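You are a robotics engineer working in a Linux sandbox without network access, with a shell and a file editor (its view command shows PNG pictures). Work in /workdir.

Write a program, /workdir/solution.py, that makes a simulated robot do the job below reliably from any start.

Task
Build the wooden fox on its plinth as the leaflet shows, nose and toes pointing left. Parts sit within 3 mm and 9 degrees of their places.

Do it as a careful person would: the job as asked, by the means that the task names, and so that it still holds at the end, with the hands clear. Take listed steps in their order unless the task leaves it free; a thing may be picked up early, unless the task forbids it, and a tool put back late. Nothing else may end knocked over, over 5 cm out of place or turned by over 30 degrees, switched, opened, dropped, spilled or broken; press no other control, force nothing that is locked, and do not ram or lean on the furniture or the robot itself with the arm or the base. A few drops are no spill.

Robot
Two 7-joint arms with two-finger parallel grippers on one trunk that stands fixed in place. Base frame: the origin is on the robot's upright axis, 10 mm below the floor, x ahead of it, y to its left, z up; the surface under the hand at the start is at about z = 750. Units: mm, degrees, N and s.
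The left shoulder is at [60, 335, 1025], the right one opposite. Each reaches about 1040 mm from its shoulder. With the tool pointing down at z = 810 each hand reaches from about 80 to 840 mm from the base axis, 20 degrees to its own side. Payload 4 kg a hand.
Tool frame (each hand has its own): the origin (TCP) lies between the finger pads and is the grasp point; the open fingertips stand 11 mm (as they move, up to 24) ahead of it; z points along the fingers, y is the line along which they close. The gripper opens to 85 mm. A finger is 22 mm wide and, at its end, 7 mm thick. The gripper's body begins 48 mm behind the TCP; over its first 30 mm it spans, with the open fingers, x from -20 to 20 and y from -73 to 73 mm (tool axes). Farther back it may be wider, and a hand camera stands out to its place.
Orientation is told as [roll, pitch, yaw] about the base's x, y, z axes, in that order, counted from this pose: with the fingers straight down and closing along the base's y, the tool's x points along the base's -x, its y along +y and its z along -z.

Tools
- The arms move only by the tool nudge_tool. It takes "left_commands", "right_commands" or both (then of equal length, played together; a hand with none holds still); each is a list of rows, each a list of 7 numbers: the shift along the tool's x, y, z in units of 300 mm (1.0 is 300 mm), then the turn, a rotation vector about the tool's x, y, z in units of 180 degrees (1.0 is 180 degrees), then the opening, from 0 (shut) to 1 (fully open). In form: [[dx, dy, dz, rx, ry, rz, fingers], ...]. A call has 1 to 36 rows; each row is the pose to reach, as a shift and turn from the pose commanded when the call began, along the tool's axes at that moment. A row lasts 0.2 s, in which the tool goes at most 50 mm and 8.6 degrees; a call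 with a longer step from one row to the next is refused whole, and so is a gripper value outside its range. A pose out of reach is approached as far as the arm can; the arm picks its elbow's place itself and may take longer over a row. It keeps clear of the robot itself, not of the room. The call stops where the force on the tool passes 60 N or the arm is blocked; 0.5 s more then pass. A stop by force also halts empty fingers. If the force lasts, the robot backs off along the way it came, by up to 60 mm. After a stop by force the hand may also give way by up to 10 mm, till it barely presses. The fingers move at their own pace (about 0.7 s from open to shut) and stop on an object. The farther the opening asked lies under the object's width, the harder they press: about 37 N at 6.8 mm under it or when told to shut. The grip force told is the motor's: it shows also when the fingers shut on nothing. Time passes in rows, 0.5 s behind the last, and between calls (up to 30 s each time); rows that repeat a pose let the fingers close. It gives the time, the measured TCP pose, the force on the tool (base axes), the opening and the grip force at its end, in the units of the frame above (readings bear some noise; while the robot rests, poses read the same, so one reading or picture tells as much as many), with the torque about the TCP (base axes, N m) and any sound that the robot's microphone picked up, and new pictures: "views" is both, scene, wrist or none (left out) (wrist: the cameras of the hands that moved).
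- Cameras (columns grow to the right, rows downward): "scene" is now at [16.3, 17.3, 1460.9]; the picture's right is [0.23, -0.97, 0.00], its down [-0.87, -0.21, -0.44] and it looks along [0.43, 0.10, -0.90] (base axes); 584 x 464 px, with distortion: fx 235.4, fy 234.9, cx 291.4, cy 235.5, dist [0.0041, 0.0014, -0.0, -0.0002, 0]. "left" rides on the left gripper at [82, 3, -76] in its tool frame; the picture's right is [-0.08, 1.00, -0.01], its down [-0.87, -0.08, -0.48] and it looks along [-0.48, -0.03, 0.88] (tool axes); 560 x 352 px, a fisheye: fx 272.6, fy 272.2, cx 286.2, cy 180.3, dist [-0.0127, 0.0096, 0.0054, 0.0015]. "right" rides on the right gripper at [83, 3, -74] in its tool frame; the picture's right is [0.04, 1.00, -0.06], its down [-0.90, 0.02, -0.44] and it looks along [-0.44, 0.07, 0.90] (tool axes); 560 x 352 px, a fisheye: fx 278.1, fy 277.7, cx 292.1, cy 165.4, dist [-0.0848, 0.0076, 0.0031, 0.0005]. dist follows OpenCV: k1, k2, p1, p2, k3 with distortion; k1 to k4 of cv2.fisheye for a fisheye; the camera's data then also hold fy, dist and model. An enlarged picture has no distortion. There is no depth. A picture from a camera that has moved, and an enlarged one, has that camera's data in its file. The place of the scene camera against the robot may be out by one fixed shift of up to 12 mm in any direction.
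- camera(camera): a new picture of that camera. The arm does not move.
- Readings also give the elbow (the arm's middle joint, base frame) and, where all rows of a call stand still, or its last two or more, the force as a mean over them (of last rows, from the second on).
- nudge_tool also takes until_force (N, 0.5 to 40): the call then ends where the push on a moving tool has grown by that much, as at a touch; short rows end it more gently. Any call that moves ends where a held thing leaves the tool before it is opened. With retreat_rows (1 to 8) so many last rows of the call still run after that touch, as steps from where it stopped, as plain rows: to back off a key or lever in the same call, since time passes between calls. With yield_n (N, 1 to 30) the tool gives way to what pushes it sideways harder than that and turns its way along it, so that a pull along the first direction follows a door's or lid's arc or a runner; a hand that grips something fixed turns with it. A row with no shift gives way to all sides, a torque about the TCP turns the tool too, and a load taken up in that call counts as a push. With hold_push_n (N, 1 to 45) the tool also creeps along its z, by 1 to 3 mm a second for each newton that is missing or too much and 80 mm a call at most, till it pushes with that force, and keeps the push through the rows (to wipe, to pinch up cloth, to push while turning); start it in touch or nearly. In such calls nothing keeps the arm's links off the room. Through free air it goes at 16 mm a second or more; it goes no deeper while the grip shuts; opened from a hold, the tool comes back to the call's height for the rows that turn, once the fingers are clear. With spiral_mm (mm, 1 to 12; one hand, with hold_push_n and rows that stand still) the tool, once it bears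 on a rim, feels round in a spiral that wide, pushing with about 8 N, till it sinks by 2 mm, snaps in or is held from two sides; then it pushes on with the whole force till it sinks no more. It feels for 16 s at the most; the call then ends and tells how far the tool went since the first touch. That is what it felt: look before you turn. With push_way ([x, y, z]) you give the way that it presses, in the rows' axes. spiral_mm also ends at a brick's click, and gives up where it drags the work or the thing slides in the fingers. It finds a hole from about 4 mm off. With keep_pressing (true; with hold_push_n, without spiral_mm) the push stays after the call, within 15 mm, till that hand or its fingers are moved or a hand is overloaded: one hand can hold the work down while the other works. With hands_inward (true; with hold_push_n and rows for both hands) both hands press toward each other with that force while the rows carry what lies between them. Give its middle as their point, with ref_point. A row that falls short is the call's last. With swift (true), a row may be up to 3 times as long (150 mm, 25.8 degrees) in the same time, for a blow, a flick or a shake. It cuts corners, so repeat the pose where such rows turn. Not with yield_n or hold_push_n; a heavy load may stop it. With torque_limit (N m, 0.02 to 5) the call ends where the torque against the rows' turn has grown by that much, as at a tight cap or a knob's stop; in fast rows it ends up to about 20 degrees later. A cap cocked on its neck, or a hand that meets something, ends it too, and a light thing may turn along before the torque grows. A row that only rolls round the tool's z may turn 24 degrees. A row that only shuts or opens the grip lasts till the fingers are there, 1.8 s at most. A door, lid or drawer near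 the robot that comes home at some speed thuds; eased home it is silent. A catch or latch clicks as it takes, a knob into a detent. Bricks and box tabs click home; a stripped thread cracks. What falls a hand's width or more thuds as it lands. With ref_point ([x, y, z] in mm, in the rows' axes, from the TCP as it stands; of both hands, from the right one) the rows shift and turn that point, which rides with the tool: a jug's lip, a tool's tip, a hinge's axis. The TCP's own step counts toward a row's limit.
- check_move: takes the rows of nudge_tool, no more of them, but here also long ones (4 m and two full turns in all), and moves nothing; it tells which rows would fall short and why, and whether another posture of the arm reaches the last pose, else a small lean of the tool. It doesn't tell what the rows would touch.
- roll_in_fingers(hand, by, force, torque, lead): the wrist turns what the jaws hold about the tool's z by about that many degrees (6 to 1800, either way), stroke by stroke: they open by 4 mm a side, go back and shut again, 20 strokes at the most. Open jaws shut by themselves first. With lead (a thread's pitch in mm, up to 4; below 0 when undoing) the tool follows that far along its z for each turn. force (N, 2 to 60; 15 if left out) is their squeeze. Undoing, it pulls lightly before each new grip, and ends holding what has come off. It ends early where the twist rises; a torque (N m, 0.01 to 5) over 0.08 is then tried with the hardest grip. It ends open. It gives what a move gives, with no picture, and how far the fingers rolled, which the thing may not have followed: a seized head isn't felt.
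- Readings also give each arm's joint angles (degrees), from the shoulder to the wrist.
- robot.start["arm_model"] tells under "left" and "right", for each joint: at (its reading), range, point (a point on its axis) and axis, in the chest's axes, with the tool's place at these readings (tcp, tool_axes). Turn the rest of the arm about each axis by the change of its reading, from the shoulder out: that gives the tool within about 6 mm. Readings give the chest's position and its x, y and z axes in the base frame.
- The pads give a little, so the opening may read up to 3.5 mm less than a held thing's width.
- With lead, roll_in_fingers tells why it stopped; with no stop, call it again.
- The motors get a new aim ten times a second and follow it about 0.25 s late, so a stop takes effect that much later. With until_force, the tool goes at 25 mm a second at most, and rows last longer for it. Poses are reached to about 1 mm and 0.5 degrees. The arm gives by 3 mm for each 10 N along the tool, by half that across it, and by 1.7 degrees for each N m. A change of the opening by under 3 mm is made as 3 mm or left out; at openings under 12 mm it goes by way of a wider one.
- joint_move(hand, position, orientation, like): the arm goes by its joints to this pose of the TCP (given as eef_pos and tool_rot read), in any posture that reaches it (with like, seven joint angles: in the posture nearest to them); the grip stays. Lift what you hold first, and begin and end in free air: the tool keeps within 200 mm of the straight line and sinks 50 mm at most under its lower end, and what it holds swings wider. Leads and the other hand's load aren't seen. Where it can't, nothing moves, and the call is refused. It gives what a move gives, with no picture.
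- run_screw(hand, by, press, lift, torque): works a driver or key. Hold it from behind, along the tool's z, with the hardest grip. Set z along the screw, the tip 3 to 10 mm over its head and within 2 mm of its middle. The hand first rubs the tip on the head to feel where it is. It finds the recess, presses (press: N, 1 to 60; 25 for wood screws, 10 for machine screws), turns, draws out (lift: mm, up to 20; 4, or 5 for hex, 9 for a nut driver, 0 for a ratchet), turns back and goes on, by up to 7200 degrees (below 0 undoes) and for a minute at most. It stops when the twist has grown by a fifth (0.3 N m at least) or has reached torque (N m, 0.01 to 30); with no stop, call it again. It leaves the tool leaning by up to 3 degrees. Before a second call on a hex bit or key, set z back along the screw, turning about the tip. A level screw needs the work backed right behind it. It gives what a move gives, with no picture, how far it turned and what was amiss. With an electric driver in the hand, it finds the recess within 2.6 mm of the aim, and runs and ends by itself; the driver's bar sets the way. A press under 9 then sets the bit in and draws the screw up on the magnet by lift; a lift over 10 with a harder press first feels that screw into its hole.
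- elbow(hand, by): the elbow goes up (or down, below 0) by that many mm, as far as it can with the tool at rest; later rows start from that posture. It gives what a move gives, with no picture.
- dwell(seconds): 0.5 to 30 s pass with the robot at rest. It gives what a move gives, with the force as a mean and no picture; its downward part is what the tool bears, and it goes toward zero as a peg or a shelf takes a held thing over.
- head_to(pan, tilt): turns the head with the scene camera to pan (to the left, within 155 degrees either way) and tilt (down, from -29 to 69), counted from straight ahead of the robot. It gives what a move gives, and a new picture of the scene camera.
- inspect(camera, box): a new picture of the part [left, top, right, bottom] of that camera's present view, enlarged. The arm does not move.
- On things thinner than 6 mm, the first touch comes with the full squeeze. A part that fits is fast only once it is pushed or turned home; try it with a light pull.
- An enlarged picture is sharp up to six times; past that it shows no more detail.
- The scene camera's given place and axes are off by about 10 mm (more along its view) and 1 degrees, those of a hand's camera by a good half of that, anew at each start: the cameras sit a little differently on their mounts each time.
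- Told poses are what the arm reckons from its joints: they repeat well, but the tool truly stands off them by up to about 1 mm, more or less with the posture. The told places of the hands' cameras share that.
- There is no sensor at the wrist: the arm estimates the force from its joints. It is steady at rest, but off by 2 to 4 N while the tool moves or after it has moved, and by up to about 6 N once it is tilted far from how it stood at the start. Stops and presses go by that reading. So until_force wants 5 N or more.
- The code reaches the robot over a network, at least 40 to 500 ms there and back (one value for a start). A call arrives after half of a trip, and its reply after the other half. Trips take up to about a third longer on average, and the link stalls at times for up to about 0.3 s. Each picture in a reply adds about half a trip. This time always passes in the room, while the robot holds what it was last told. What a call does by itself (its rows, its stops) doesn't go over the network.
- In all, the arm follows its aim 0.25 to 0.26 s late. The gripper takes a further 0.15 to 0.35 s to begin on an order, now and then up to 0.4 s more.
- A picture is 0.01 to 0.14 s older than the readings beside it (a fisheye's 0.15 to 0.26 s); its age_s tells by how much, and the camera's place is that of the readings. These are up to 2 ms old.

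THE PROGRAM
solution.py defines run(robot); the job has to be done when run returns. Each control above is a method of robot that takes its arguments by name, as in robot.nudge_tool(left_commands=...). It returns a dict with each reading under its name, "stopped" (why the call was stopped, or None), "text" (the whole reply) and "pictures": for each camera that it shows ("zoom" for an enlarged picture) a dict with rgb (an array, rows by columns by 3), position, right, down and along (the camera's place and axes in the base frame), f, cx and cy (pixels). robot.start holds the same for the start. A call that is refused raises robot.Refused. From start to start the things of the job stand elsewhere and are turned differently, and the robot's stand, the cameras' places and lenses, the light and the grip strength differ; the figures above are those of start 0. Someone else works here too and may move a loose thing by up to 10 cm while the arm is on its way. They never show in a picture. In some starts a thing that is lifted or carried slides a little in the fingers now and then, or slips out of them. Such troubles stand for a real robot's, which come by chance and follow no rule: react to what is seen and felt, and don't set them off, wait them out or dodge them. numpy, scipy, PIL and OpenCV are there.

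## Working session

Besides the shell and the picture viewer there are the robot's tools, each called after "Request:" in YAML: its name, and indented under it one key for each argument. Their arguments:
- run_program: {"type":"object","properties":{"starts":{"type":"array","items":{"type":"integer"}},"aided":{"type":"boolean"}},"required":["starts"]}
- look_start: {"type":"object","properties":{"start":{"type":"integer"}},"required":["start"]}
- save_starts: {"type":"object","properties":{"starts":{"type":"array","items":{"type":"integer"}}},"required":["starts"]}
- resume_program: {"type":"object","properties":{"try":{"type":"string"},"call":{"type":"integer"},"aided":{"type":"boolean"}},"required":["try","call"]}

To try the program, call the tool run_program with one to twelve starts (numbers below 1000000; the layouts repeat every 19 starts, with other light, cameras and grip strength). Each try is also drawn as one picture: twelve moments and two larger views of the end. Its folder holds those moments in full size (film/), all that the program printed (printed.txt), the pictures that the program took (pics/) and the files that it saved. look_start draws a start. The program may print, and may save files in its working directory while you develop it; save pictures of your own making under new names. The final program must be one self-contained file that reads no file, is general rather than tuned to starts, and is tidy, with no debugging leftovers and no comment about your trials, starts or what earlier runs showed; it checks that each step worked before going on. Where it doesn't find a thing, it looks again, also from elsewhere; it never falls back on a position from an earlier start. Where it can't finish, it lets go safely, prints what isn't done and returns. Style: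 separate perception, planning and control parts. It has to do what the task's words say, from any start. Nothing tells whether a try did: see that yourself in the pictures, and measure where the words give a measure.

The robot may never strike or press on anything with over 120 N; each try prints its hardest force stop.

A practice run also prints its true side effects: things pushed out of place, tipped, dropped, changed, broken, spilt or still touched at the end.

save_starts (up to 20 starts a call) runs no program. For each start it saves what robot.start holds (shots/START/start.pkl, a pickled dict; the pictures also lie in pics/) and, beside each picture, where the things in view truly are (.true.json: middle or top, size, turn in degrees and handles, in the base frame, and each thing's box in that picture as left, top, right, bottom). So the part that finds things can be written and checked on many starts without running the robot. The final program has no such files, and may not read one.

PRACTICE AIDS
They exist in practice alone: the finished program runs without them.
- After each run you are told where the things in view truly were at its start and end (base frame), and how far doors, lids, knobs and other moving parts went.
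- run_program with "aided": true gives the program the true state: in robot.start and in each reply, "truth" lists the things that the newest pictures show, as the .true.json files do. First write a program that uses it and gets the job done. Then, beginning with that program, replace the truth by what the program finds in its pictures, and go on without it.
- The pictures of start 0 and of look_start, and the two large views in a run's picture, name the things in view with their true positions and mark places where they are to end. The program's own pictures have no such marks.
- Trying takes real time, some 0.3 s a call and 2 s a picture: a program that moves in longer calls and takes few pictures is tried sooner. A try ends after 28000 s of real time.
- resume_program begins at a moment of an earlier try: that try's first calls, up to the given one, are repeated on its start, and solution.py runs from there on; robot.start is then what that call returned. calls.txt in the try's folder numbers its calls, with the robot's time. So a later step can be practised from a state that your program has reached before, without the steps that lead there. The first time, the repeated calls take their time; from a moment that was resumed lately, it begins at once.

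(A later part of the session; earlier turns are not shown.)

```bash
cd /workdir && cat src/50_job.py
```

```text
# ======================================================================================
# The job
# ======================================================================================

# Roll of the hand, distance and sideways angle of the views by which a hand's camera is trued.
PLINTH_VIEWS = [(130, 290, 0), (45, 250, 30), (45, 250, -30), (-45, 250, -30), (-45, 250, 30), (-130, 190, 0)]

# Roll of the hand and sideways angle of the views that are tried in turn when a look tells too little.
OTHER_VIEWS = [(90, 0), (0, 25), (-90, 0), (135, -25), (45, 0), (-45, 25), (-135, -25)]


def measure_bench(rig, arms, pan):
    """Finds board and plinth, and trues the cameras on the plinth. Returns the scene view and the bench."""
    def sighted(view, guesses):
        plinth = sight_plinth(view, guesses)
        if plinth:
            seen = inv(view.frame) @ plinth.pose
            sightings.append((view, pose(seen[:3, :3], seen[:3, 3] / plinth.shape.scale)))
            bench.plinth = calibrate(sightings, touches)
        return bool(plinth)

    for arm in arms:
        arm.park()
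    picture = rig.call("head_to", pan=pan, tilt=55)["pictures"]["scene"]
    overview = View(picture, Camera("scene", picture))
    bench, sightings, touches = Bench(overview), [], {}
    for arm in arms:
        arm.home = arm.kinematics.aside(bench.plinth.centre)
        arm.park()
    for arm in arms:
        way, found = (1 if arm.roll > 0 else -1), 0
        for roll, distance, aside in PLINTH_VIEWS:
            centre = bench.plinth.centre
            lookout = arm.lookout(centre, distance, arm.kinematics.above(centre, way * roll), 20, aside)
            arm.cruise(arm.kinematics.sweep(arm.tool, bench.drawn_in(lookout), arm.roll))
            view = arm.look(bench.plinth.surroundings(15 if found else 70))
            if not found:
                bench.adopt_colours(view, overview.camera)
            found += sighted(view, [bench.plinth] if found else bench.plinth_guesses(view))
        if found < 2:
            raise Trouble(f"the {arm.side} camera does not find the plinth")
        touches[arm.camera] = arm.probe(np.r_[bench.plinth.centre[:2], bench.plinth.solids[0].corners[:, 2].max()])
        bench.plinth = calibrate(sightings, touches)
        arm.park()
    view = rig.zoom(overview.camera, overview.frame, bench.plinth.surroundings(50))
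    sighted(view, bench.plinth_guesses(view))
    return overview, Bench(overview, bench.plinth)


class Builder:
    def __init__(self, robot):
        self.rig = Rig(robot)
        self.arms = {side: Arm(self.rig, side) for side in ("left", "right")}
        self.steps = leaflet()
        self.other_views = cycle(OTHER_VIEWS)
        self.overview = self.bench = self.world = self.planner = self.taken_from = None
        self.fox_in_doubt = self.fox_reviewed = False

    def set_up(self):
        for pan in (0, 15, -15):
            try:
                self.overview, self.bench = measure_bench(self.rig, self.arms.values(), pan)
            except Trouble as trouble:
                print(trouble)
                continue
            self.world = World(self.bench)
            self.planner = Planner(self.world, {side: arm.kinematics for side, arm in self.arms.items()})
            return
        raise Trouble("the plinth was not found")

    def nearest_arm(self, point):
        return min(self.arms.values(), key=lambda arm: norm(arm.kinematics.shoulder - point))

    def route(self, arm, goal):
        return self.planner.route(arm.side, arm.aim, arm.roll, goal, max(arm.width, arm.opening), arm.held)

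    def park(self, but=None):
        for arm in self.arms.values():
            if arm is not but or (arm.wound_up and not arm.held):
                arm.park(self.route)

    def travel(self, arm, goal):
        self.park(but=arm)
        arm.cruise(self.route(arm, goal))

    def face(self, arm, point, distance, rotation, aside=0):
        """Brings the empty hand's camera to bear on the point."""
        lookout = self.bench.drawn_in(arm.lookout(point, distance, rotation, aside=aside), margin=(5, 60))
        self.travel(arm, self.planner.raised(arm.side, lookout, arm.opening))

    # ---- finding loose parts ----

    def parts_in(self, view):
        world = self.world
        return Finder(view, list(world.shapes.values()), self.bench, world.built.values(), world.loose).parts()

    def survey(self):
        """Looks over the whole table with the scene camera, tile by tile."""
        self.park()
        covers, found = [solid for arm in self.arms.values() for solid in arm.solids], []
        for middle in self.bench.grid(2, 5):
            points = apply(self.bench.frame, middle + block((-160, 160), (-190, 190), (0,)))
            found += self.parts_in(self.rig.zoom(self.overview.camera, self.overview.frame, points, covers))
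        self.world.loose = distinct(self.world.loose + sorted(found, key=lambda thing: -thing.match * thing.seen))

    def look_round(self, arm, point, rotation):
        arm.opening = 85
        self.face(arm, point, 300, rotation)
        self.world.note(self.parts_in(arm.look(disc(point, 125))))

    def seek(self, step):
        """Looks for the step's part with the scene camera, and then from close by with the hands' cameras."""
        self.survey()
        roll, _ = next(self.other_views)
        points = apply(self.bench.frame, self.bench.grid(3, 8))
        for point in sorted(points, key=lambda point: self.bench.beyond_board(point) > 90):
            if not self.world.candidates(step):
                arm = self.nearest_arm(point)
                with suppress(Trouble):
                    self.look_round(arm, point, arm.kinematics.above(point, roll))
        if not self.world.candidates(step):
            raise Trouble(f"no {step.name} is to be seen")

    def choose(self, step):
        """The next plan for the step, made on a close look by the hand that is to carry it out.
        None if that look finds the part in its place."""
        world, found, arm = self.world, [], None
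        for looks in range(9):
            if not world.candidates(step):
                self.seek(step)
            things = sorted(world.candidates(step), key=lambda thing: thing not in found)
            plan = self.planner.next_move(things, step)
            thing, aside = plan.thing if plan else things[-1], 0
            unclear = thing in found and thing.match < GOOD_MATCH and looks < 5
            if plan:
                rotation = pointing_down(thing.pose @ plan.grasp.tool)
                if thing in found and arm.side == plan.side and not unclear:
                    if looks > 1 or gap(pose(rotation), pose(pointing_down(arm.tool)))[1] < 45:
                        return plan
            arm = self.arms[plan.side] if plan else self.nearest_arm(thing.centre)
            arm.opening = plan.opening if plan else 85
            if unclear or looks > 3 or not plan:
                roll, aside = next(self.other_views)
                rotation = arm.kinematics.above(thing.centre, roll)
            self.face(arm, thing.centre, 180, rotation, aside)
            found = self.parts_in(arm.look(disc(thing.centre, thing.shape.radius + 40)))
            world.forget(thing)
            world.note(found)
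            for thing in found:
                if world.in_place(thing, step):
                    return world.build_in(thing, step)
        raise Trouble(f"no way was found to take the {step.name}")

    # ---- checking the fox ----

    def confirm(self, arm, step, thing):
        """Whether the part shows in its place, from where the hand is or else from either side."""
        rotation = pointing_down(arm.tool)
        for aside in (0, 35, -35):
            if aside:
                self.face(arm, thing.centre, 170, rotation, aside)
            seen = locate(arm.look(thing.surroundings(10)), thing.unsure(0.6, 1), self.world.others(thing))
            if seen and self.world.in_place(seen, step):
                self.world.forget(thing)
                self.world.build_in(seen, step)
                return True
        return False

    def review(self):
        """Looks anew at the plinth and at those built parts on which nothing stands."""
        world, centre = self.world, self.bench.plinth.centre
        arm = self.nearest_arm(centre)
        arm.opening = 85
        rotation = arm.kinematics.above(centre, np.clip(arm.roll, -130, 130))
        self.face(arm, centre, 330, rotation)
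        view = arm.look(disc(centre, 190))
        world.follow(view, self.bench.plinth_guesses(view))
        checked = []
        while step := next((top for top in world.tops() if top not in checked), None):
            checked.append(step)
            self.face(arm, world.built[step].centre, 170, rotation)
            if not self.confirm(arm, step, world.built[step]):
                world.doubt(step)
        self.fox_in_doubt, self.fox_reviewed = False, True

    def glance_at_fox(self, arm):
        """Looks past the held part whether the plinth has slid or the newest part has tipped."""
        world, held = self.world, arm.held.moved(arm.tool)
        view = arm.look(np.vstack([thing.surroundings(10) for thing in world.fixed]))
        world.follow(view, [self.bench.plinth], [held])
        for step, thing in list(world.built.items())[-1:]:
            seen = locate(view, thing.unsure(0.8, 1), [held, *world.others(thing)])
            if seen and seen.seen > 0.6 and seen.match > GOOD_MATCH and seen.tilt > 4 and not self.fox_reviewed:
                raise Trouble(f"the {step.name} has tipped")

    def seat_seen(self, arm, step):
        """Looks past the held part where the tenons for it stand."""
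        world, held = self.world, arm.held.moved(arm.tool)
        view = arm.look(disc(world.drawn(step).pose[:3, 3], 50))
        supports = []
        for below, thing in zip_longest(step.supports, world.supports(step)):
            seen = locate(view, thing.unsure(0.8, (0.3, 0.3, 1)), [held, *world.others(thing)], 1.5, 2)
            sound = seen and (below is None or world.in_place(seen, below))
            if not sound and not self.fox_reviewed:
                raise Trouble(f"the {thing.shape.name} under it is not seen in its place")
            supports.append(seen if sound or (seen and seen.match > GOOD_MATCH) else thing)
        world.built.update(zip(step.supports, supports))
        return world.seat(step, supports)

    # ---- handling parts ----

    def pick(self, arm, plan):
        grasp, name = plan.grasp, plan.thing.shape.name
        arm.opening = plan.opening
        nearest = apply(inv(grasp.tool), plan.thing.shape.corners)[:, 2].min()
        back = shift((nearest - fingertip(plan.opening) - 10) * Z)
        self.travel(arm, plan.thing.pose @ grasp.tool @ back)
        thing = locate(arm.look(plan.thing.surroundings(10)), plan.thing.unsure((0.4, 0.4, 0.6), (0.4, 0.4, 1)),
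                       self.world.others(plan.thing))
        if thing is None or gap(thing.pose, plan.thing.pose)[0] > 4:
            self.world.note([thing] if thing else [])
            raise Trouble(f"the {name} is not where it was seen")
        tool = thing.pose @ grasp.tool
        arm.feel(shift(-1.5 * grasp.flush * Z) @ tool, 8)
        if gap(arm.tool, tool)[0] < 3:
            arm.set_fingers(grasp.width - 5 if grasp.flush else 0)
        if not arm.holding or not -5 < arm.width - grasp.width < 2.5:
            arm.set_fingers(plan.opening)
            arm.go([arm.aim @ back])
            raise Trouble(f"the fingers did not get round the {name}")
        self.world.forget(plan.thing)
        arm.held, arm.grasp, self.taken_from = squeezed(thing.moved(inv(arm.tool)), grasp), grasp, thing.pose

    def in_hand(self, arm):
        """Looks how the part lies between the fingers now. Returns it at its pose in the room, or None."""
        expected = squeezed(arm.held, arm.grasp).moved(arm.tool)
        view = arm.look(expected.surroundings(10))
        if not arm.holding:
            raise Trouble(f"the {expected.shape.name} has slipped out of the fingers")
        seen = locate(view, expected, self.world.others(), (4, 0.5, 4), (0.6, 10, 0.6), arm.tool[:3, :3])
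        if seen:
            arm.held = seen.moved(inv(arm.tool)).unsure(*PLAY_IN_HAND)
        return seen

    def let_go(self, arm, spare):
        """Opens the fingers and draws back. Returns the part as it was left."""
        left = arm.held.moved(arm.tool)
        arm.set_fingers(arm.width + spare)
        arm.held = None
        self.world.note([left])
        arm.go([arm.kinematics.eased(arm.tool @ shift(-45 * Z))], rest=2)
        return left

    def lay(self, arm, place):
        """Sets the part down on the bench."""
        self.travel(arm, shift(25 * Z) @ place @ inv(arm.held.pose))
        self.in_hand(arm)
        arm.feel(shift(-1.5 * Z) @ place @ inv(arm.held.pose), 8)
        self.let_go(arm, 14)

    def offer(self, arm, step, by_feel):
        """Brings the part beside its place, takes aim and pushes it onto its tenons. Tells whether
        it went home; by feel, that need not show in the picture too."""
        tool = self.world.drawn(step).pose @ inv(arm.held.pose)
        beside = shift(25 * Z - (25 + arm.held.corners[:, 0].max()) * unit(tool[:3, 0] * [1, 1, 0])) @ tool
        self.travel(arm, self.planner.raised(arm.side, beside, arm.width, arm.held))
        self.glance_at_fox(arm)
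        seat = self.seat_seen(arm, step)
        if not self.in_hand(arm):
            raise Trouble(f"the {step.name} does not lie in the fingers as it should")
        tool = seat @ inv(arm.held.pose)
        if self.planner.clearance(shift(2.5 * Z) @ tool, arm.width + 3, self.world.fixed) < -1:
            raise Trouble(f"the {step.name} has slid too far in the fingers")
        above = arm.kinematics.eased(shift((arm.tool[2, 3] - tool[2, 3]) * Z) @ tool)
        arm.go([above])
        if arm.push_home(tool):
            seen = self.in_hand(arm)
            if self.world.in_place(seen, step) if seen else by_feel:
                return True
        arm.go([shift(12 * Z) @ arm.tool, above], step=12)
        return False

    def insert(self, arm, step):
        """Sets the part into the fox, lets go and looks whether it stays there."""
        self.fox_in_doubt = True
        if not any(self.offer(arm, step, by_feel) for by_feel in (False, True, True)):
            raise Trouble(f"the {step.name} does not go home")
        if not self.confirm(arm, step, self.let_go(arm, 7)):
            raise Trouble(f"the {step.name} is not seen in its place")
        self.fox_in_doubt = self.fox_reviewed = False

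    def free_hands(self):
        """Puts back what a hand still holds, and looks for what has slipped out of one."""
        for arm in self.arms.values():
            if arm.held and arm.holding:
                self.lay(arm, self.taken_from)
            elif arm.held:
                arm.held, self.fox_in_doubt = None, True
                arm.set_fingers(arm.width)
                arm.go([arm.kinematics.eased(shift(50 * Z) @ arm.tool)])
                self.look_round(arm, np.r_[arm.tool[:2, 3], self.bench.height], pointing_down(arm.tool))
                self.survey()

    # ---- the steps in their order ----

    @property
    def open_steps(self):
        return [step for step in self.steps if not self.world or step not in self.world.built]

    def carry_out(self, plan, step):
        arm = self.arms[plan.side]
        try:
            self.pick(arm, plan)
            if plan.place is None:
                self.insert(arm, step)
            else:
                self.lay(arm, plan.place)
        except Trouble:
            self.planner.failed_grasps.append(plan.thing.pose @ plan.grasp.tool)
            raise

    def attempt(self):
        """Makes one move toward the first open step."""
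        self.free_hands()
        if self.fox_in_doubt:
            self.review()
        step = self.open_steps[0]
        plan = self.choose(step)
        if plan:
            self.carry_out(plan, step)
        if not self.open_steps:
            self.review()

    def build(self, attempts=12):
        """Works through the steps till all are done or one has failed too often."""
        used = dict.fromkeys(self.steps, 0)
        while self.open_steps and used[self.open_steps[0]] < attempts:
            step = self.open_steps[0]
            used[step] += 1
            try:
                self.attempt()
            except Trouble as trouble:
                print(f"{step.name}: {trouble}")

    def withdraw(self):
        self.free_hands()
        self.park()


def run(robot):
    builder = Builder(robot)
    try:
        builder.set_up()
        builder.build()
        builder.withdraw()
    except Trouble as trouble:
        print(trouble)
    missing = ", ".join(step.name for step in builder.open_steps)
    print(f"Not done: {missing}." if missing else "The fox is built.")
```

Request:
run_program:
  starts: [930000,930001,930002,930003,930004,930005,930006,930007,930008,930009,930010,930011]
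  aided: false

```text
start 930000: the program ran to its end; ended at 842 s after 614 calls; force stops 0; side effects: none; picture: runs/032_start930000/film.png
truly, at the start (base frame, mm): black paw middle [378.0, -26.0, 769.0], turned 70.0 degrees; black paw middle [364.0, 192.0, 769.0], turned 7.0 degrees; black paw middle [479.0, -144.0, 769.0], turned 153.0 degrees; black paw middle [333.0, -102.0, 769.0], turned -91.0 degrees; foreleg block middle [475.0, 355.0, 771.0], turned 72.0 degrees; foreleg block middle [341.0, -160.0, 771.0], turned 52.0 degrees; thigh block middle [505.0, -366.0, 771.0], turned -110.0 degrees; thigh block middle [418.0, -132.0, 771.0], turned -121.0 degrees; chest block middle [632.0, -14.0, 769.0], turned -24.0 degrees; haunch block middle [515.0, 244.0, 769.0], turned 11.0 degrees; back block middle [646.0, 126.0, 763.0], turned 112.0 degrees; neck block middle [453.0, 116.0, 769.0], turned -57.0 degrees; fox head middle [653.0, -299.0, 771.0], turned -129.0 degrees; fox ear middle [304.0, 72.0, 753.0], turned -45.0 degrees; fox ear middle [419.0, -292.0, 769.0], turned 38.0 degrees; tail block middle [565.0, -217.0, 777.0], turned -114.0 degrees
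truly, at the end (base frame, mm): black paw middle [552.0, -53.0, 788.0], turned -90.0 degrees; black paw middle [517.0, -53.0, 788.0], turned -90.0 degrees; black paw middle [517.0, 23.0, 788.0], turned -90.0 degrees; black paw middle [552.0, 23.0, 788.0], turned -90.0 degrees; foreleg block middle [517.0, 18.0, 813.0], turned 90.0 degrees; foreleg block middle [552.0, 18.0, 813.0], turned 90.0 degrees; thigh block middle [517.0, -55.0, 813.0], turned -90.0 degrees; thigh block middle [552.0, -55.0, 813.0], turned -90.0 degrees; chest block middle [535.0, 13.0, 837.0], turned -90.0 degrees; haunch block middle [535.0, -52.0, 837.0], turned -90.0 degrees; back block middle [535.0, -21.0, 854.0], turned -90.0 degrees; neck block middle [535.0, 30.0, 860.0], turned -90.0 degrees; fox head middle [535.0, 46.0, 885.0], turned -90.0 degrees; fox ear middle [523.0, 33.0, 910.0], turned 90.0 degrees; fox ear middle [547.0, 33.0, 910.0], turned -90.0 degrees; tail block middle [535.0, -73.0, 868.0], turned -90.0 degrees
foreleg: the left arm did not get through: stopped in row 7 (left hand): the held thing left the tool; the commanded pose is now the measured one
The fox is built.

start 930001: the program ran to its end; ended at 1226 s after 642 calls; force stops 0; side effects: none; picture: runs/032_start930001/film.png
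truly, at the start (base frame, mm): black paw middle [532.0, 251.0, 757.0], turned -158.0 degrees; black paw middle [449.0, 182.0, 757.0], turned -105.0 degrees; black paw middle [516.0, -68.0, 757.0], turned 169.0 degrees; black paw middle [528.0, -152.0, 757.0], turned 123.0 degrees; foreleg block middle [429.0, 121.0, 750.0], turned 91.0 degrees; foreleg block middle [516.0, 115.0, 759.0], turned 49.0 degrees; thigh block middle [511.0, -222.0, 759.0], turned 74.0 degrees; thigh block middle [549.0, -124.0, 759.0], turned -14.0 degrees; chest block middle [604.0, 319.0, 757.0], turned -17.0 degrees; haunch block middle [630.0, -256.0, 757.0], turned 53.0 degrees; back block middle [704.0, 300.0, 751.0], turned 51.0 degrees; neck block middle [411.0, 451.0, 757.0], turned 82.0 degrees; fox head middle [735.0, 142.0, 759.0], turned -15.0 degrees; fox ear middle [517.0, 368.0, 757.0], turned -92.0 degrees; fox ear middle [765.0, -132.0, 757.0], turned 177.0 degrees; tail block middle [685.0, -79.0, 765.0], turned -142.0 degrees
truly, at the end (base frame, mm): black paw middle [634.0, 145.0, 776.0], turned -84.0 degrees; black paw middle [668.0, 149.0, 776.0], turned -84.0 degrees; black paw middle [676.0, 74.0, 776.0], turned -84.0 degrees; black paw middle [642.0, 70.0, 776.0], turned -83.0 degrees; foreleg block middle [668.0, 144.0, 800.0], turned 97.0 degrees; foreleg block middle [634.0, 140.0, 800.0], turned 96.0 degrees; thigh block middle [643.0, 68.0, 800.0], turned -84.0 degrees; thigh block middle [677.0, 71.0, 800.0], turned -84.0 degrees; chest block middle [652.0, 136.0, 825.0], turned -84.0 degrees; haunch block middle [660.0, 72.0, 825.0], turned -84.0 degrees; back block middle [656.0, 103.0, 841.0], turned -83.0 degrees; neck block middle [650.0,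 154.0, 847.0], turned -83.0 degrees; fox head middle [648.0, 169.0, 872.0], turned -83.0 degrees; fox ear middle [662.0, 157.0, 896.0], turned -83.0 degrees; fox ear middle [638.0, 154.0, 896.0], turned -83.0 degrees; tail block middle [662.0, 52.0, 855.0], turned -83.0 degrees
neck: the neck does not go home
The fox is built.

start 930002: the program ran to its end; ended at 858 s after 614 calls; force stops 0; side effects: none; picture: runs/032_start930002/film.png
truly, at the start (base frame, mm): black paw middle [302.0, 359.0, 763.0], turned -155.0 degrees; black paw middle [317.0, 303.0, 763.0], turned -63.0 degrees; black paw middle [325.0, -78.0, 763.0], turned -158.0 degrees; black paw middle [458.0, -128.0, 763.0], turned 118.0 degrees; foreleg block middle [284.0, 142.0, 756.0], turned -81.0 degrees; foreleg block middle [464.0, 172.0, 765.0], turned -104.0 degrees; thigh block middle [395.0, -328.0, 765.0], turned -64.0 degrees; thigh block middle [331.0, -306.0, 765.0], turned -147.0 degrees; chest block middle [311.0, 32.0, 763.0], turned 20.0 degrees; haunch block middle [471.0, -310.0, 763.0], turned -37.0 degrees; back block middle [569.0, 175.0, 756.0], turned -167.0 degrees; neck block middle [519.0, -192.0, 763.0], turned -160.0 degrees; fox head middle [641.0, 78.0, 759.0], turned 165.0 degrees; fox ear middle [380.0, 84.0, 763.0], turned -141.0 degrees; fox ear middle [438.0, -385.0, 763.0], turned 100.0 degrees; tail block middle [382.0, 274.0, 771.0], turned 91.0 degrees
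truly, at the end (base frame, mm): black paw middle [489.0, -45.0, 782.0], turned -87.0 degrees; black paw middle [525.0, -44.0, 782.0], turned -87.0 degrees; black paw middle [486.0, 35.0, 782.0], turned -88.0 degrees; black paw middle [521.0, 36.0, 782.0], turned -88.0 degrees; foreleg block middle [486.0, 30.0, 808.0], turned -88.0 degrees; foreleg block middle [522.0, 31.0, 808.0], turned -88.0 degrees; thigh block middle [525.0, -46.0, 808.0], turned -88.0 degrees; thigh block middle [489.0, -48.0, 808.0], turned -87.0 degrees; chest block middle [504.0, 24.0, 834.0], turned -88.0 degrees; haunch block middle [507.0, -44.0, 834.0], turned -88.0 degrees; back block middle [506.0, -11.0, 852.0], turned -87.0 degrees; neck block middle [504.0, 43.0, 858.0], turned -88.0 degrees; fox head middle [504.0, 59.0, 884.0], turned -88.0 degrees; fox ear middle [517.0, 46.0, 910.0], turned -87.0 degrees; fox ear middle [491.0, 45.0, 910.0], turned 93.0 degrees; tail block middle [509.0, -65.0, 866.0], turned -88.0 degrees
paw: the right arm did not get through: stopped in row 3 (right hand): the held thing left the tool; the commanded pose is now the measured one
haunch: the fingers did not get round the haunch
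The fox is built.

start 930003: the program ran to its end; ended at 937 s after 546 calls; force stops 0; side effects: none; picture: runs/032_start930003/film.png
truly, at the start (base frame, mm): black paw middle [420.0, -273.0, 768.0], turned -23.0 degrees; black paw middle [390.0, 251.0, 768.0], turned -163.0 degrees; black paw middle [337.0, -412.0, 768.0], turned -88.0 degrees; black paw middle [390.0, -189.0, 768.0], turned 137.0 degrees; foreleg block middle [383.0, 115.0, 771.0], turned 32.0 degrees; foreleg block middle [438.0, 84.0, 771.0], turned 5.0 degrees; thigh block middle [596.0, -431.0, 771.0], turned -98.0 degrees; thigh block middle [405.0, -344.0, 771.0], turned -175.0 degrees; chest block middle [467.0, -399.0, 768.0], turned 128.0 degrees; haunch block middle [387.0, -118.0, 768.0], turned 0.0 degrees; back block middle [621.0, 145.0, 762.0], turned 0.0 degrees; neck block middle [531.0, 266.0, 768.0], turned -112.0 degrees; fox head middle [667.0, -79.0, 771.0], turned -121.0 degrees; fox ear middle [394.0, -28.0, 768.0], turned -28.0 degrees; fox ear middle [339.0, -477.0, 768.0], turned -158.0 degrees; tail block middle [569.0, -299.0, 777.0], turned -77.0 degrees
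truly, at the end (base frame, mm): black paw middle [572.0, -153.0, 790.0], turned -96.0 degrees; black paw middle [580.0, -68.0, 790.0], turned -96.0 degrees; black paw middle [534.0, -150.0, 790.0], turned -96.0 degrees; black paw middle [542.0, -64.0, 790.0], turned -96.0 degrees; foreleg block middle [542.0, -69.0, 817.0], turned -96.0 degrees; foreleg block middle [580.0, -73.0, 817.0], turned 84.0 degrees; thigh block middle [572.0, -156.0, 817.0], turned -96.0 degrees; thigh block middle [534.0, -152.0, 817.0], turned -96.0 degrees; chest block middle [560.0, -78.0, 845.0], turned -96.0 degrees; haunch block middle [553.0, -150.0, 845.0], turned -96.0 degrees; back block middle [557.0, -116.0, 864.0], turned 84.0 degrees; neck block middle [563.0, -58.0, 871.0], turned -96.0 degrees; fox head middle [564.0, -41.0, 898.0], turned -96.0 degrees; fox ear middle [577.0, -57.0, 926.0], turned 84.0 degrees; fox ear middle [549.0, -54.0, 926.0], turned 84.0 degrees; tail block middle [551.0, -173.0, 879.0], turned -96.0 degrees
The fox is built.

start 930004: the program ran to its end; ended at 1207 s after 719 calls; force stops 0; side effects: none; picture: runs/032_start930004/film.png
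truly, at the start (base frame, mm): black paw middle [314.0, -90.0, 764.0], turned -86.0 degrees; black paw middle [292.0, 483.0, 746.0], turned 180.0 degrees; black paw middle [246.0, -170.0, 764.0], turned 8.0 degrees; black paw middle [266.0, -242.0, 764.0], turned 126.0 degrees; foreleg block middle [300.0, 427.0, 766.0], turned -120.0 degrees; foreleg block middle [309.0, 495.0, 757.0], turned 2.0 degrees; thigh block middle [510.0, -233.0, 766.0], turned 112.0 degrees; thigh block middle [284.0, 125.0, 766.0], turned 15.0 degrees; chest block middle [362.0, 319.0, 764.0], turned 51.0 degrees; haunch block middle [306.0, -168.0, 764.0], turned 75.0 degrees; back block middle [498.0, 311.0, 757.0], turned -41.0 degrees; neck block middle [234.0, 335.0, 764.0], turned 135.0 degrees; fox head middle [537.0, 190.0, 766.0], turned -6.0 degrees; fox ear middle [189.0, 168.0, 744.0], turned 95.0 degrees; fox ear middle [446.0, -246.0, 764.0], turned 153.0 degrees; tail block middle [455.0, -111.0, 772.0], turned 32.0 degrees
truly, at the end (base frame, mm): black paw middle [455.0, 133.0, 784.0], turned -90.0 degrees; black paw middle [417.0, 51.0, 784.0], turned -90.0 degrees; black paw middle [417.0, 133.0, 784.0], turned -90.0 degrees; black paw middle [454.0, 50.0, 784.0], turned -90.0 degrees; foreleg block middle [455.0, 128.0, 811.0], turned -90.0 degrees; foreleg block middle [417.0, 128.0, 811.0], turned -90.0 degrees; thigh block middle [455.0, 48.0, 811.0], turned -90.0 degrees; thigh block middle [417.0, 48.0, 811.0], turned -90.0 degrees; chest block middle [436.0, 122.0, 838.0], turned -90.0 degrees; haunch block middle [436.0, 51.0, 838.0], turned -90.0 degrees; back block middle [436.0, 85.0, 856.0], turned -90.0 degrees; neck block middle [436.0, 141.0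, 863.0], turned -90.0 degrees; fox head middle [436.0, 157.0, 890.0], turned -90.0 degrees; fox ear middle [423.0, 143.0, 917.0], turned -90.0 degrees; fox ear middle [450.0, 143.0, 917.0], turned 90.0 degrees; tail block middle [436.0, 29.0, 871.0], turned -90.0 degrees
back: the back is not where it was seen
The fox is built.

start 930005: the program ran to its end; ended at 835 s after 578 calls; force stops 0; side effects: none; picture: runs/032_start930005/film.png
truly, at the start (base frame, mm): black paw middle [429.0, 351.0, 755.0], turned 87.0 degrees; black paw middle [471.0, 82.0, 755.0], turned -45.0 degrees; black paw middle [480.0, -397.0, 755.0], turned -126.0 degrees; black paw middle [458.0, -92.0, 755.0], turned 159.0 degrees; foreleg block middle [433.0, -17.0, 757.0], turned -52.0 degrees; foreleg block middle [520.0, 375.0, 757.0], turned -124.0 degrees; thigh block middle [675.0, -334.0, 757.0], turned -61.0 degrees; thigh block middle [468.0, -29.0, 757.0], turned -92.0 degrees; chest block middle [503.0, 291.0, 755.0], turned 45.0 degrees; haunch block middle [737.0, 129.0, 755.0], turned -14.0 degrees; back block middle [716.0, -35.0, 749.0], turned 129.0 degrees; neck block middle [615.0, -193.0, 755.0], turned -33.0 degrees; fox head middle [570.0, -314.0, 757.0], turned 158.0 degrees; fox ear middle [628.0, 363.0, 755.0], turned -25.0 degrees; fox ear middle [442.0, -276.0, 755.0], turned -65.0 degrees; tail block middle [452.0, 201.0, 763.0], turned -118.0 degrees
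truly, at the end (base frame, mm): black paw middle [591.0, -53.0, 774.0], turned -93.0 degrees; black paw middle [625.0, -55.0, 774.0], turned -93.0 degrees; black paw middle [595.0, 23.0, 774.0], turned -93.0 degrees; black paw middle [630.0, 21.0, 774.0], turned -93.0 degrees; foreleg block middle [630.0, 17.0, 799.0], turned -93.0 degrees; foreleg block middle [595.0, 19.0, 799.0], turned -93.0 degrees; thigh block middle [591.0, -56.0, 799.0], turned -93.0 degrees; thigh block middle [625.0, -58.0, 799.0], turned -94.0 degrees; chest block middle [612.0, 12.0, 824.0], turned -93.0 degrees; haunch block middle [608.0, -54.0, 824.0], turned -93.0 degrees; back block middle [610.0, -23.0, 841.0], turned -93.0 degrees; neck block middle [614.0, 30.0, 847.0], turned -93.0 degrees; fox head middle [615.0, 45.0, 872.0], turned -94.0 degrees; fox ear middle [602.0, 33.0, 897.0], turned -93.0 degrees; fox ear middle [626.0, 31.0, 897.0], turned 86.0 degrees; tail block middle [608.0, -74.0, 854.0], turned -93.0 degrees
ear: the ear is not where it was seen
ear: the head under it is not seen in its place
The fox is built.

start 930006: the program ran to its end; ended at 3159 s after 1592 calls; force stops 0; side effects: none; picture: runs/032_start930006/film.png
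truly, at the start (base frame, mm): black paw middle [522.0, -115.0, 767.0], turned -42.0 degrees; black paw middle [577.0, 123.0, 767.0], turned -8.0 degrees; black paw middle [518.0, -233.0, 767.0], turned 9.0 degrees; black paw middle [414.0, -57.0, 767.0], turned 18.0 degrees; foreleg block middle [414.0, 113.0, 769.0], turned 132.0 degrees; foreleg block middle [413.0, 373.0, 769.0], turned 92.0 degrees; thigh block middle [631.0, -282.0, 769.0], turned -31.0 degrees; thigh block middle [518.0, 146.0, 769.0], turned -35.0 degrees; chest block middle [544.0, 343.0, 767.0], turned -63.0 degrees; haunch block middle [640.0, 362.0, 767.0], turned -166.0 degrees; back block middle [730.0, 188.0, 760.0], turned -116.0 degrees; neck block middle [613.0, 429.0, 758.0], turned 5.0 degrees; fox head middle [509.0, -304.0, 769.0], turned 112.0 degrees; fox ear middle [453.0, 319.0, 767.0], turned 177.0 degrees; fox ear middle [437.0, -324.0, 767.0], turned -75.0 degrees; tail block middle [572.0, -177.0, 774.0], turned -145.0 degrees
truly, at the end (base frame, mm): black paw middle [610.0, 56.0, 786.0], turned -94.0 degrees; black paw middle [570.0, -20.0, 788.0], turned -94.0 degrees; black paw middle [576.0, 59.0, 786.0], turned -94.0 degrees; black paw middle [604.0, -23.0, 788.0], turned -94.0 degrees; foreleg block middle [610.0, 52.0, 811.0], turned -94.0 degrees; foreleg block middle [576.0, 55.0, 811.0], turned 86.0 degrees; thigh block middle [569.0, -28.0, 812.0], turned -95.0 degrees; thigh block middle [606.0, -32.0, 814.0], turned -95.0 degrees; chest block middle [593.0, 48.0, 836.0], turned -94.0 degrees; haunch block middle [594.0, 7.0, 803.0], turned -96.0 degrees; back block middle [672.0, 187.0, 761.0], turned 160.0 degrees; neck block middle [613.0, 429.0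, 758.0], turned 5.0 degrees; fox head middle [509.0, -304.0, 769.0], turned 112.0 degrees; fox ear middle [453.0, 319.0, 767.0], turned 177.0 degrees; fox ear middle [437.0, -324.0, 767.0], turned -75.0 degrees; tail block middle [572.0, -177.0, 774.0], turned -145.0 degrees
back: the haunch under it is not seen in its place
back: no thigh is to be seen
thigh: no thigh is to be seen
thigh: no thigh is to be seen
thigh: no thigh is to be seen
thigh: no thigh is to be seen
thigh: no thigh is to be seen
thigh: no thigh is to be seen
thigh: no thigh is to be seen
thigh: no thigh is to be seen
thigh: no thigh is to be seen
thigh: no thigh is to be seen
thigh: no thigh is to be seen
Not done: thigh, thigh, haunch, back, neck, head, ear, ear, tail, tip.

start 930007: the program ran to its end; ended at 776 s after 557 calls; force stops 0; side effects: none; picture: runs/032_start930007/film.png
truly, at the start (base frame, mm): black paw middle [417.0, 238.0, 770.0], turned 56.0 degrees; black paw middle [581.0, 428.0, 770.0], turned -109.0 degrees; black paw middle [422.0, -272.0, 770.0], turned -24.0 degrees; black paw middle [437.0, -95.0, 770.0], turned -120.0 degrees; foreleg block middle [630.0, 479.0, 764.0], turned -15.0 degrees; foreleg block middle [572.0, 187.0, 772.0], turned 107.0 degrees; thigh block middle [478.0, -296.0, 772.0], turned -140.0 degrees; thigh block middle [556.0, -133.0, 772.0], turned 75.0 degrees; chest block middle [497.0, 171.0, 770.0], turned 122.0 degrees; haunch block middle [608.0, -305.0, 770.0], turned -94.0 degrees; back block middle [635.0, 237.0, 763.0], turned 104.0 degrees; neck block middle [515.0, 426.0, 770.0], turned 28.0 degrees; fox head middle [741.0, 298.0, 772.0], turned 172.0 degrees; fox ear middle [514.0, 237.0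, 770.0], turned 5.0 degrees; fox ear middle [527.0, -192.0, 770.0], turned 110.0 degrees; tail block middle [629.0, -126.0, 779.0], turned -86.0 degrees
truly, at the end (base frame, mm): black paw middle [631.0, 25.0, 791.0], turned -92.0 degrees; black paw middle [596.0, 112.0, 791.0], turned -93.0 degrees; black paw middle [593.0, 27.0, 791.0], turned -92.0 degrees; black paw middle [634.0, 110.0, 791.0], turned -92.0 degrees; foreleg block middle [634.0, 105.0, 819.0], turned -93.0 degrees; foreleg block middle [596.0, 106.0, 819.0], turned -93.0 degrees; thigh block middle [631.0, 23.0, 819.0], turned -92.0 degrees; thigh block middle [593.0, 24.0, 819.0], turned -92.0 degrees; chest block middle [615.0, 99.0, 846.0], turned -93.0 degrees; haunch block middle [612.0, 27.0, 846.0], turned -92.0 degrees; back block middle [614.0, 61.0, 865.0], turned 87.0 degrees; neck block middle [616.0, 119.0, 872.0], turned -93.0 degrees; fox head middle [617.0, 136.0, 900.0], turned -92.0 degrees; fox ear middle [630.0, 121.0, 927.0], turned -92.0 degrees; fox ear middle [603.0, 122.0, 927.0], turned -92.0 degrees; tail block middle [612.0, 4.0, 880.0], turned -92.0 degrees
The fox is built.

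start 930008: the program ran to its end; ended at 1073 s after 667 calls; force stops 0; side effects: none; picture: runs/032_start930008/film.png
truly, at the start (base frame, mm): black paw middle [444.0, 225.0, 760.0], turned 91.0 degrees; black paw middle [381.0, 45.0, 760.0], turned -94.0 degrees; black paw middle [362.0, 239.0, 760.0], turned 97.0 degrees; black paw middle [414.0, -51.0, 760.0], turned -142.0 degrees; foreleg block middle [425.0, 503.0, 745.0], turned -151.0 degrees; foreleg block middle [560.0, -95.0, 762.0], turned 6.0 degrees; thigh block middle [441.0, -200.0, 762.0], turned 17.0 degrees; thigh block middle [526.0, 212.0, 762.0], turned 98.0 degrees; chest block middle [658.0, 269.0, 760.0], turned -160.0 degrees; haunch block middle [482.0, 379.0, 760.0], turned 106.0 degrees; back block middle [667.0, 17.0, 754.0], turned -31.0 degrees; neck block middle [368.0, 471.0, 760.0], turned 98.0 degrees; fox head middle [682.0, -146.0, 762.0], turned -60.0 degrees; fox ear middle [423.0, 312.0, 760.0], turned 123.0 degrees; fox ear middle [577.0, -263.0, 760.0], turned -173.0 degrees; tail block middle [604.0, -106.0, 768.0], turned 26.0 degrees
truly, at the end (base frame, mm): black paw middle [588.0, 55.0, 779.0], turned -84.0 degrees; black paw middle [581.0, 128.0, 779.0], turned -84.0 degrees; black paw middle [548.0, 124.0, 779.0], turned -84.0 degrees; black paw middle [555.0, 51.0, 779.0], turned -84.0 degrees; foreleg block middle [548.0, 120.0, 803.0], turned 95.0 degrees; foreleg block middle [581.0, 123.0, 803.0], turned 95.0 degrees; thigh block middle [589.0, 52.0, 803.0], turned -84.0 degrees; thigh block middle [556.0, 49.0, 803.0], turned -84.0 degrees; chest block middle [566.0, 116.0, 826.0], turned -85.0 degrees; haunch block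 middle [572.0, 53.0, 826.0], turned -84.0 degrees; back block middle [569.0, 83.0, 843.0], turned 96.0 degrees; neck block middle [564.0, 133.0, 849.0], turned -85.0 degrees; fox head middle [563.0, 147.0, 873.0], turned -84.0 degrees; fox ear middle [576.0, 136.0, 897.0], turned -84.0 degrees; fox ear middle [552.0, 134.0, 897.0], turned 96.0 degrees; tail block middle [574.0, 33.0, 856.0], turned -84.0 degrees
head: the right arm did not get through: stopped in row 7 (right hand): the held thing left the tool; the commanded pose is now the measured one
The fox is built.

start 930009: the program ran to its end; ended at 757 s after 538 calls; force stops 0; side effects: none; picture: runs/032_start930009/film.png
truly, at the start (base frame, mm): black paw middle [412.0, 258.0, 765.0], turned -51.0 degrees; black paw middle [493.0, 290.0, 765.0], turned 63.0 degrees; black paw middle [361.0, -243.0, 765.0], turned 60.0 degrees; black paw middle [377.0, -26.0, 765.0], turned -156.0 degrees; foreleg block middle [418.0, 339.0, 767.0], turned -25.0 degrees; foreleg block middle [425.0, 217.0, 767.0], turned 148.0 degrees; thigh block middle [603.0, -279.0, 767.0], turned 49.0 degrees; thigh block middle [397.0, 75.0, 767.0], turned -95.0 degrees; chest block middle [488.0, -138.0, 765.0], turned -152.0 degrees; haunch block middle [614.0, 240.0, 765.0], turned 10.0 degrees; back block middle [628.0, 453.0, 758.0], turned 116.0 degrees; neck block middle [398.0, 478.0, 762.0], turned -136.0 degrees; fox head middle [716.0, 271.0, 767.0], turned 168.0 degrees; fox ear middle [627.0, 310.0, 765.0], turned -22.0 degrees; fox ear middle [564.0, -178.0, 765.0], turned -78.0 degrees; tail block middle [589.0, -108.0, 773.0], turned 99.0 degrees
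truly, at the end (base frame, mm): black paw middle [601.0, 132.0, 786.0], turned -96.0 degrees; black paw middle [554.0, 50.0, 786.0], turned -96.0 degrees; black paw middle [592.0, 46.0, 786.0], turned -96.0 degrees; black paw middle [563.0, 135.0, 786.0], turned -96.0 degrees; foreleg block middle [563.0, 130.0, 814.0], turned 84.0 degrees; foreleg block middle [601.0, 127.0, 814.0], turned 84.0 degrees; thigh block middle [554.0, 47.0, 814.0], turned -96.0 degrees; thigh block middle [593.0, 43.0, 814.0], turned -96.0 degrees; chest block middle [581.0, 122.0, 842.0], turned -96.0 degrees; haunch block middle [574.0, 49.0, 842.0], turned -96.0 degrees; back block middle [578.0, 83.0, 861.0], turned -96.0 degrees; neck block middle [584.0, 142.0, 868.0], turned -96.0 degrees; fox head middle [586.0, 159.0, 896.0], turned -96.0 degrees; fox ear middle [598.0, 143.0, 924.0], turned -96.0 degrees; fox ear middle [570.0, 146.0, 924.0], turned -96.0 degrees; tail block middle [571.0, 26.0, 877.0], turned -96.0 degrees
The fox is built.

start 930010: the program ran to its end; ended at 857 s after 609 calls; force stops 0; side effects: none; picture: runs/032_start930010/film.png
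truly, at the start (base frame, mm): black paw middle [264.0, 127.0, 763.0], turned -82.0 degrees; black paw middle [371.0, 250.0, 763.0], turned -175.0 degrees; black paw middle [438.0, -292.0, 763.0], turned -105.0 degrees; black paw middle [319.0, -27.0, 763.0], turned 71.0 degrees; foreleg block middle [263.0, 376.0, 765.0], turned -35.0 degrees; foreleg block middle [346.0, 471.0, 765.0], turned 71.0 degrees; thigh block middle [459.0, -213.0, 765.0], turned 160.0 degrees; thigh block middle [332.0, -284.0, 765.0], turned 177.0 degrees; chest block middle [479.0, 474.0, 763.0], turned 0.0 degrees; haunch block middle [305.0, 197.0, 763.0], turned -128.0 degrees; back block middle [522.0, 269.0, 757.0], turned -55.0 degrees; neck block middle [463.0, -75.0, 763.0], turned -47.0 degrees; fox head middle [548.0, -212.0, 765.0], turned -105.0 degrees; fox ear middle [381.0, 346.0, 763.0], turned 91.0 degrees; fox ear middle [353.0, -231.0, 763.0], turned -117.0 degrees; tail block middle [318.0, 396.0, 771.0], turned 165.0 degrees
truly, at the end (base frame, mm): black paw middle [430.0, 145.0, 782.0], turned -88.0 degrees; black paw middle [432.0, 70.0, 782.0], turned -88.0 degrees; black paw middle [466.0, 71.0, 782.0], turned -88.0 degrees; black paw middle [463.0, 146.0, 782.0], turned -88.0 degrees; foreleg block middle [464.0, 141.0, 806.0], turned -88.0 degrees; foreleg block middle [430.0, 140.0, 806.0], turned -89.0 degrees; thigh block middle [432.0, 68.0, 806.0], turned -88.0 degrees; thigh block middle [466.0, 69.0, 806.0], turned -88.0 degrees; chest block middle [447.0, 135.0, 831.0], turned -88.0 degrees; haunch block middle [449.0, 71.0, 831.0], turned -88.0 degrees; back block middle [448.0, 102.0, 847.0], turned 92.0 degrees; neck block middle [447.0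, 152.0, 853.0], turned -88.0 degrees; fox head middle [446.0, 167.0, 877.0], turned -88.0 degrees; fox ear middle [459.0, 155.0, 902.0], turned -88.0 degrees; fox ear middle [434.0, 154.0, 902.0], turned -88.0 degrees; tail block middle [450.0, 51.0, 861.0], turned -88.0 degrees
The fox is built.

start 930011: the program ran to its end; ended at 870 s after 579 calls; force stops 0; side effects: none; picture: runs/032_start930011/film.png
truly, at the start (base frame, mm): black paw middle [408.0, 287.0, 755.0], turned 155.0 degrees; black paw middle [424.0, 2.0, 755.0], turned -105.0 degrees; black paw middle [428.0, 83.0, 755.0], turned 171.0 degrees; black paw middle [487.0, -463.0, 737.0], turned -89.0 degrees; foreleg block middle [579.0, 310.0, 757.0], turned -118.0 degrees; foreleg block middle [404.0, 223.0, 757.0], turned 147.0 degrees; thigh block middle [496.0, -366.0, 757.0], turned 172.0 degrees; thigh block middle [468.0, -55.0, 757.0], turned 62.0 degrees; chest block middle [532.0, 171.0, 755.0], turned 163.0 degrees; haunch block middle [676.0, 336.0, 755.0], turned 30.0 degrees; back block middle [676.0, 245.0, 749.0], turned 40.0 degrees; neck block middle [568.0, 389.0, 746.0], turned 45.0 degrees; fox head middle [581.0, -306.0, 757.0], turned -138.0 degrees; fox ear middle [383.0, 177.0, 746.0], turned 90.0 degrees; fox ear middle [638.0, -391.0, 755.0], turned 142.0 degrees; tail block middle [657.0, -226.0, 763.0], turned -178.0 degrees
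truly, at the end (base frame, mm): black paw middle [599.0, 19.0, 776.0], turned -85.0 degrees; black paw middle [636.0, 23.0, 776.0], turned -85.0 degrees; black paw middle [643.0, -58.0, 776.0], turned -85.0 degrees; black paw middle [607.0, -62.0, 776.0], turned -85.0 degrees; foreleg block middle [600.0, 14.0, 802.0], turned -85.0 degrees; foreleg block middle [637.0, 18.0, 802.0], turned 95.0 degrees; thigh block middle [607.0, -64.0, 802.0], turned -85.0 degrees; thigh block middle [644.0, -61.0, 802.0], turned -85.0 degrees; chest block middle [619.0, 10.0, 828.0], turned -85.0 degrees; haunch block middle [625.0, -59.0, 828.0], turned -85.0 degrees; back block middle [622.0, -26.0, 846.0], turned -85.0 degrees; neck block middle [617.0, 29.0, 853.0], turned -85.0 degrees; fox head middle [616.0, 45.0, 879.0], turned -85.0 degrees; fox ear middle [604.0, 30.0, 906.0], turned -84.0 degrees; fox ear middle [630.0, 32.0, 906.0], turned -85.0 degrees; tail block middle [627.0, -81.0, 861.0], turned -84.0 degrees
The fox is built.
```

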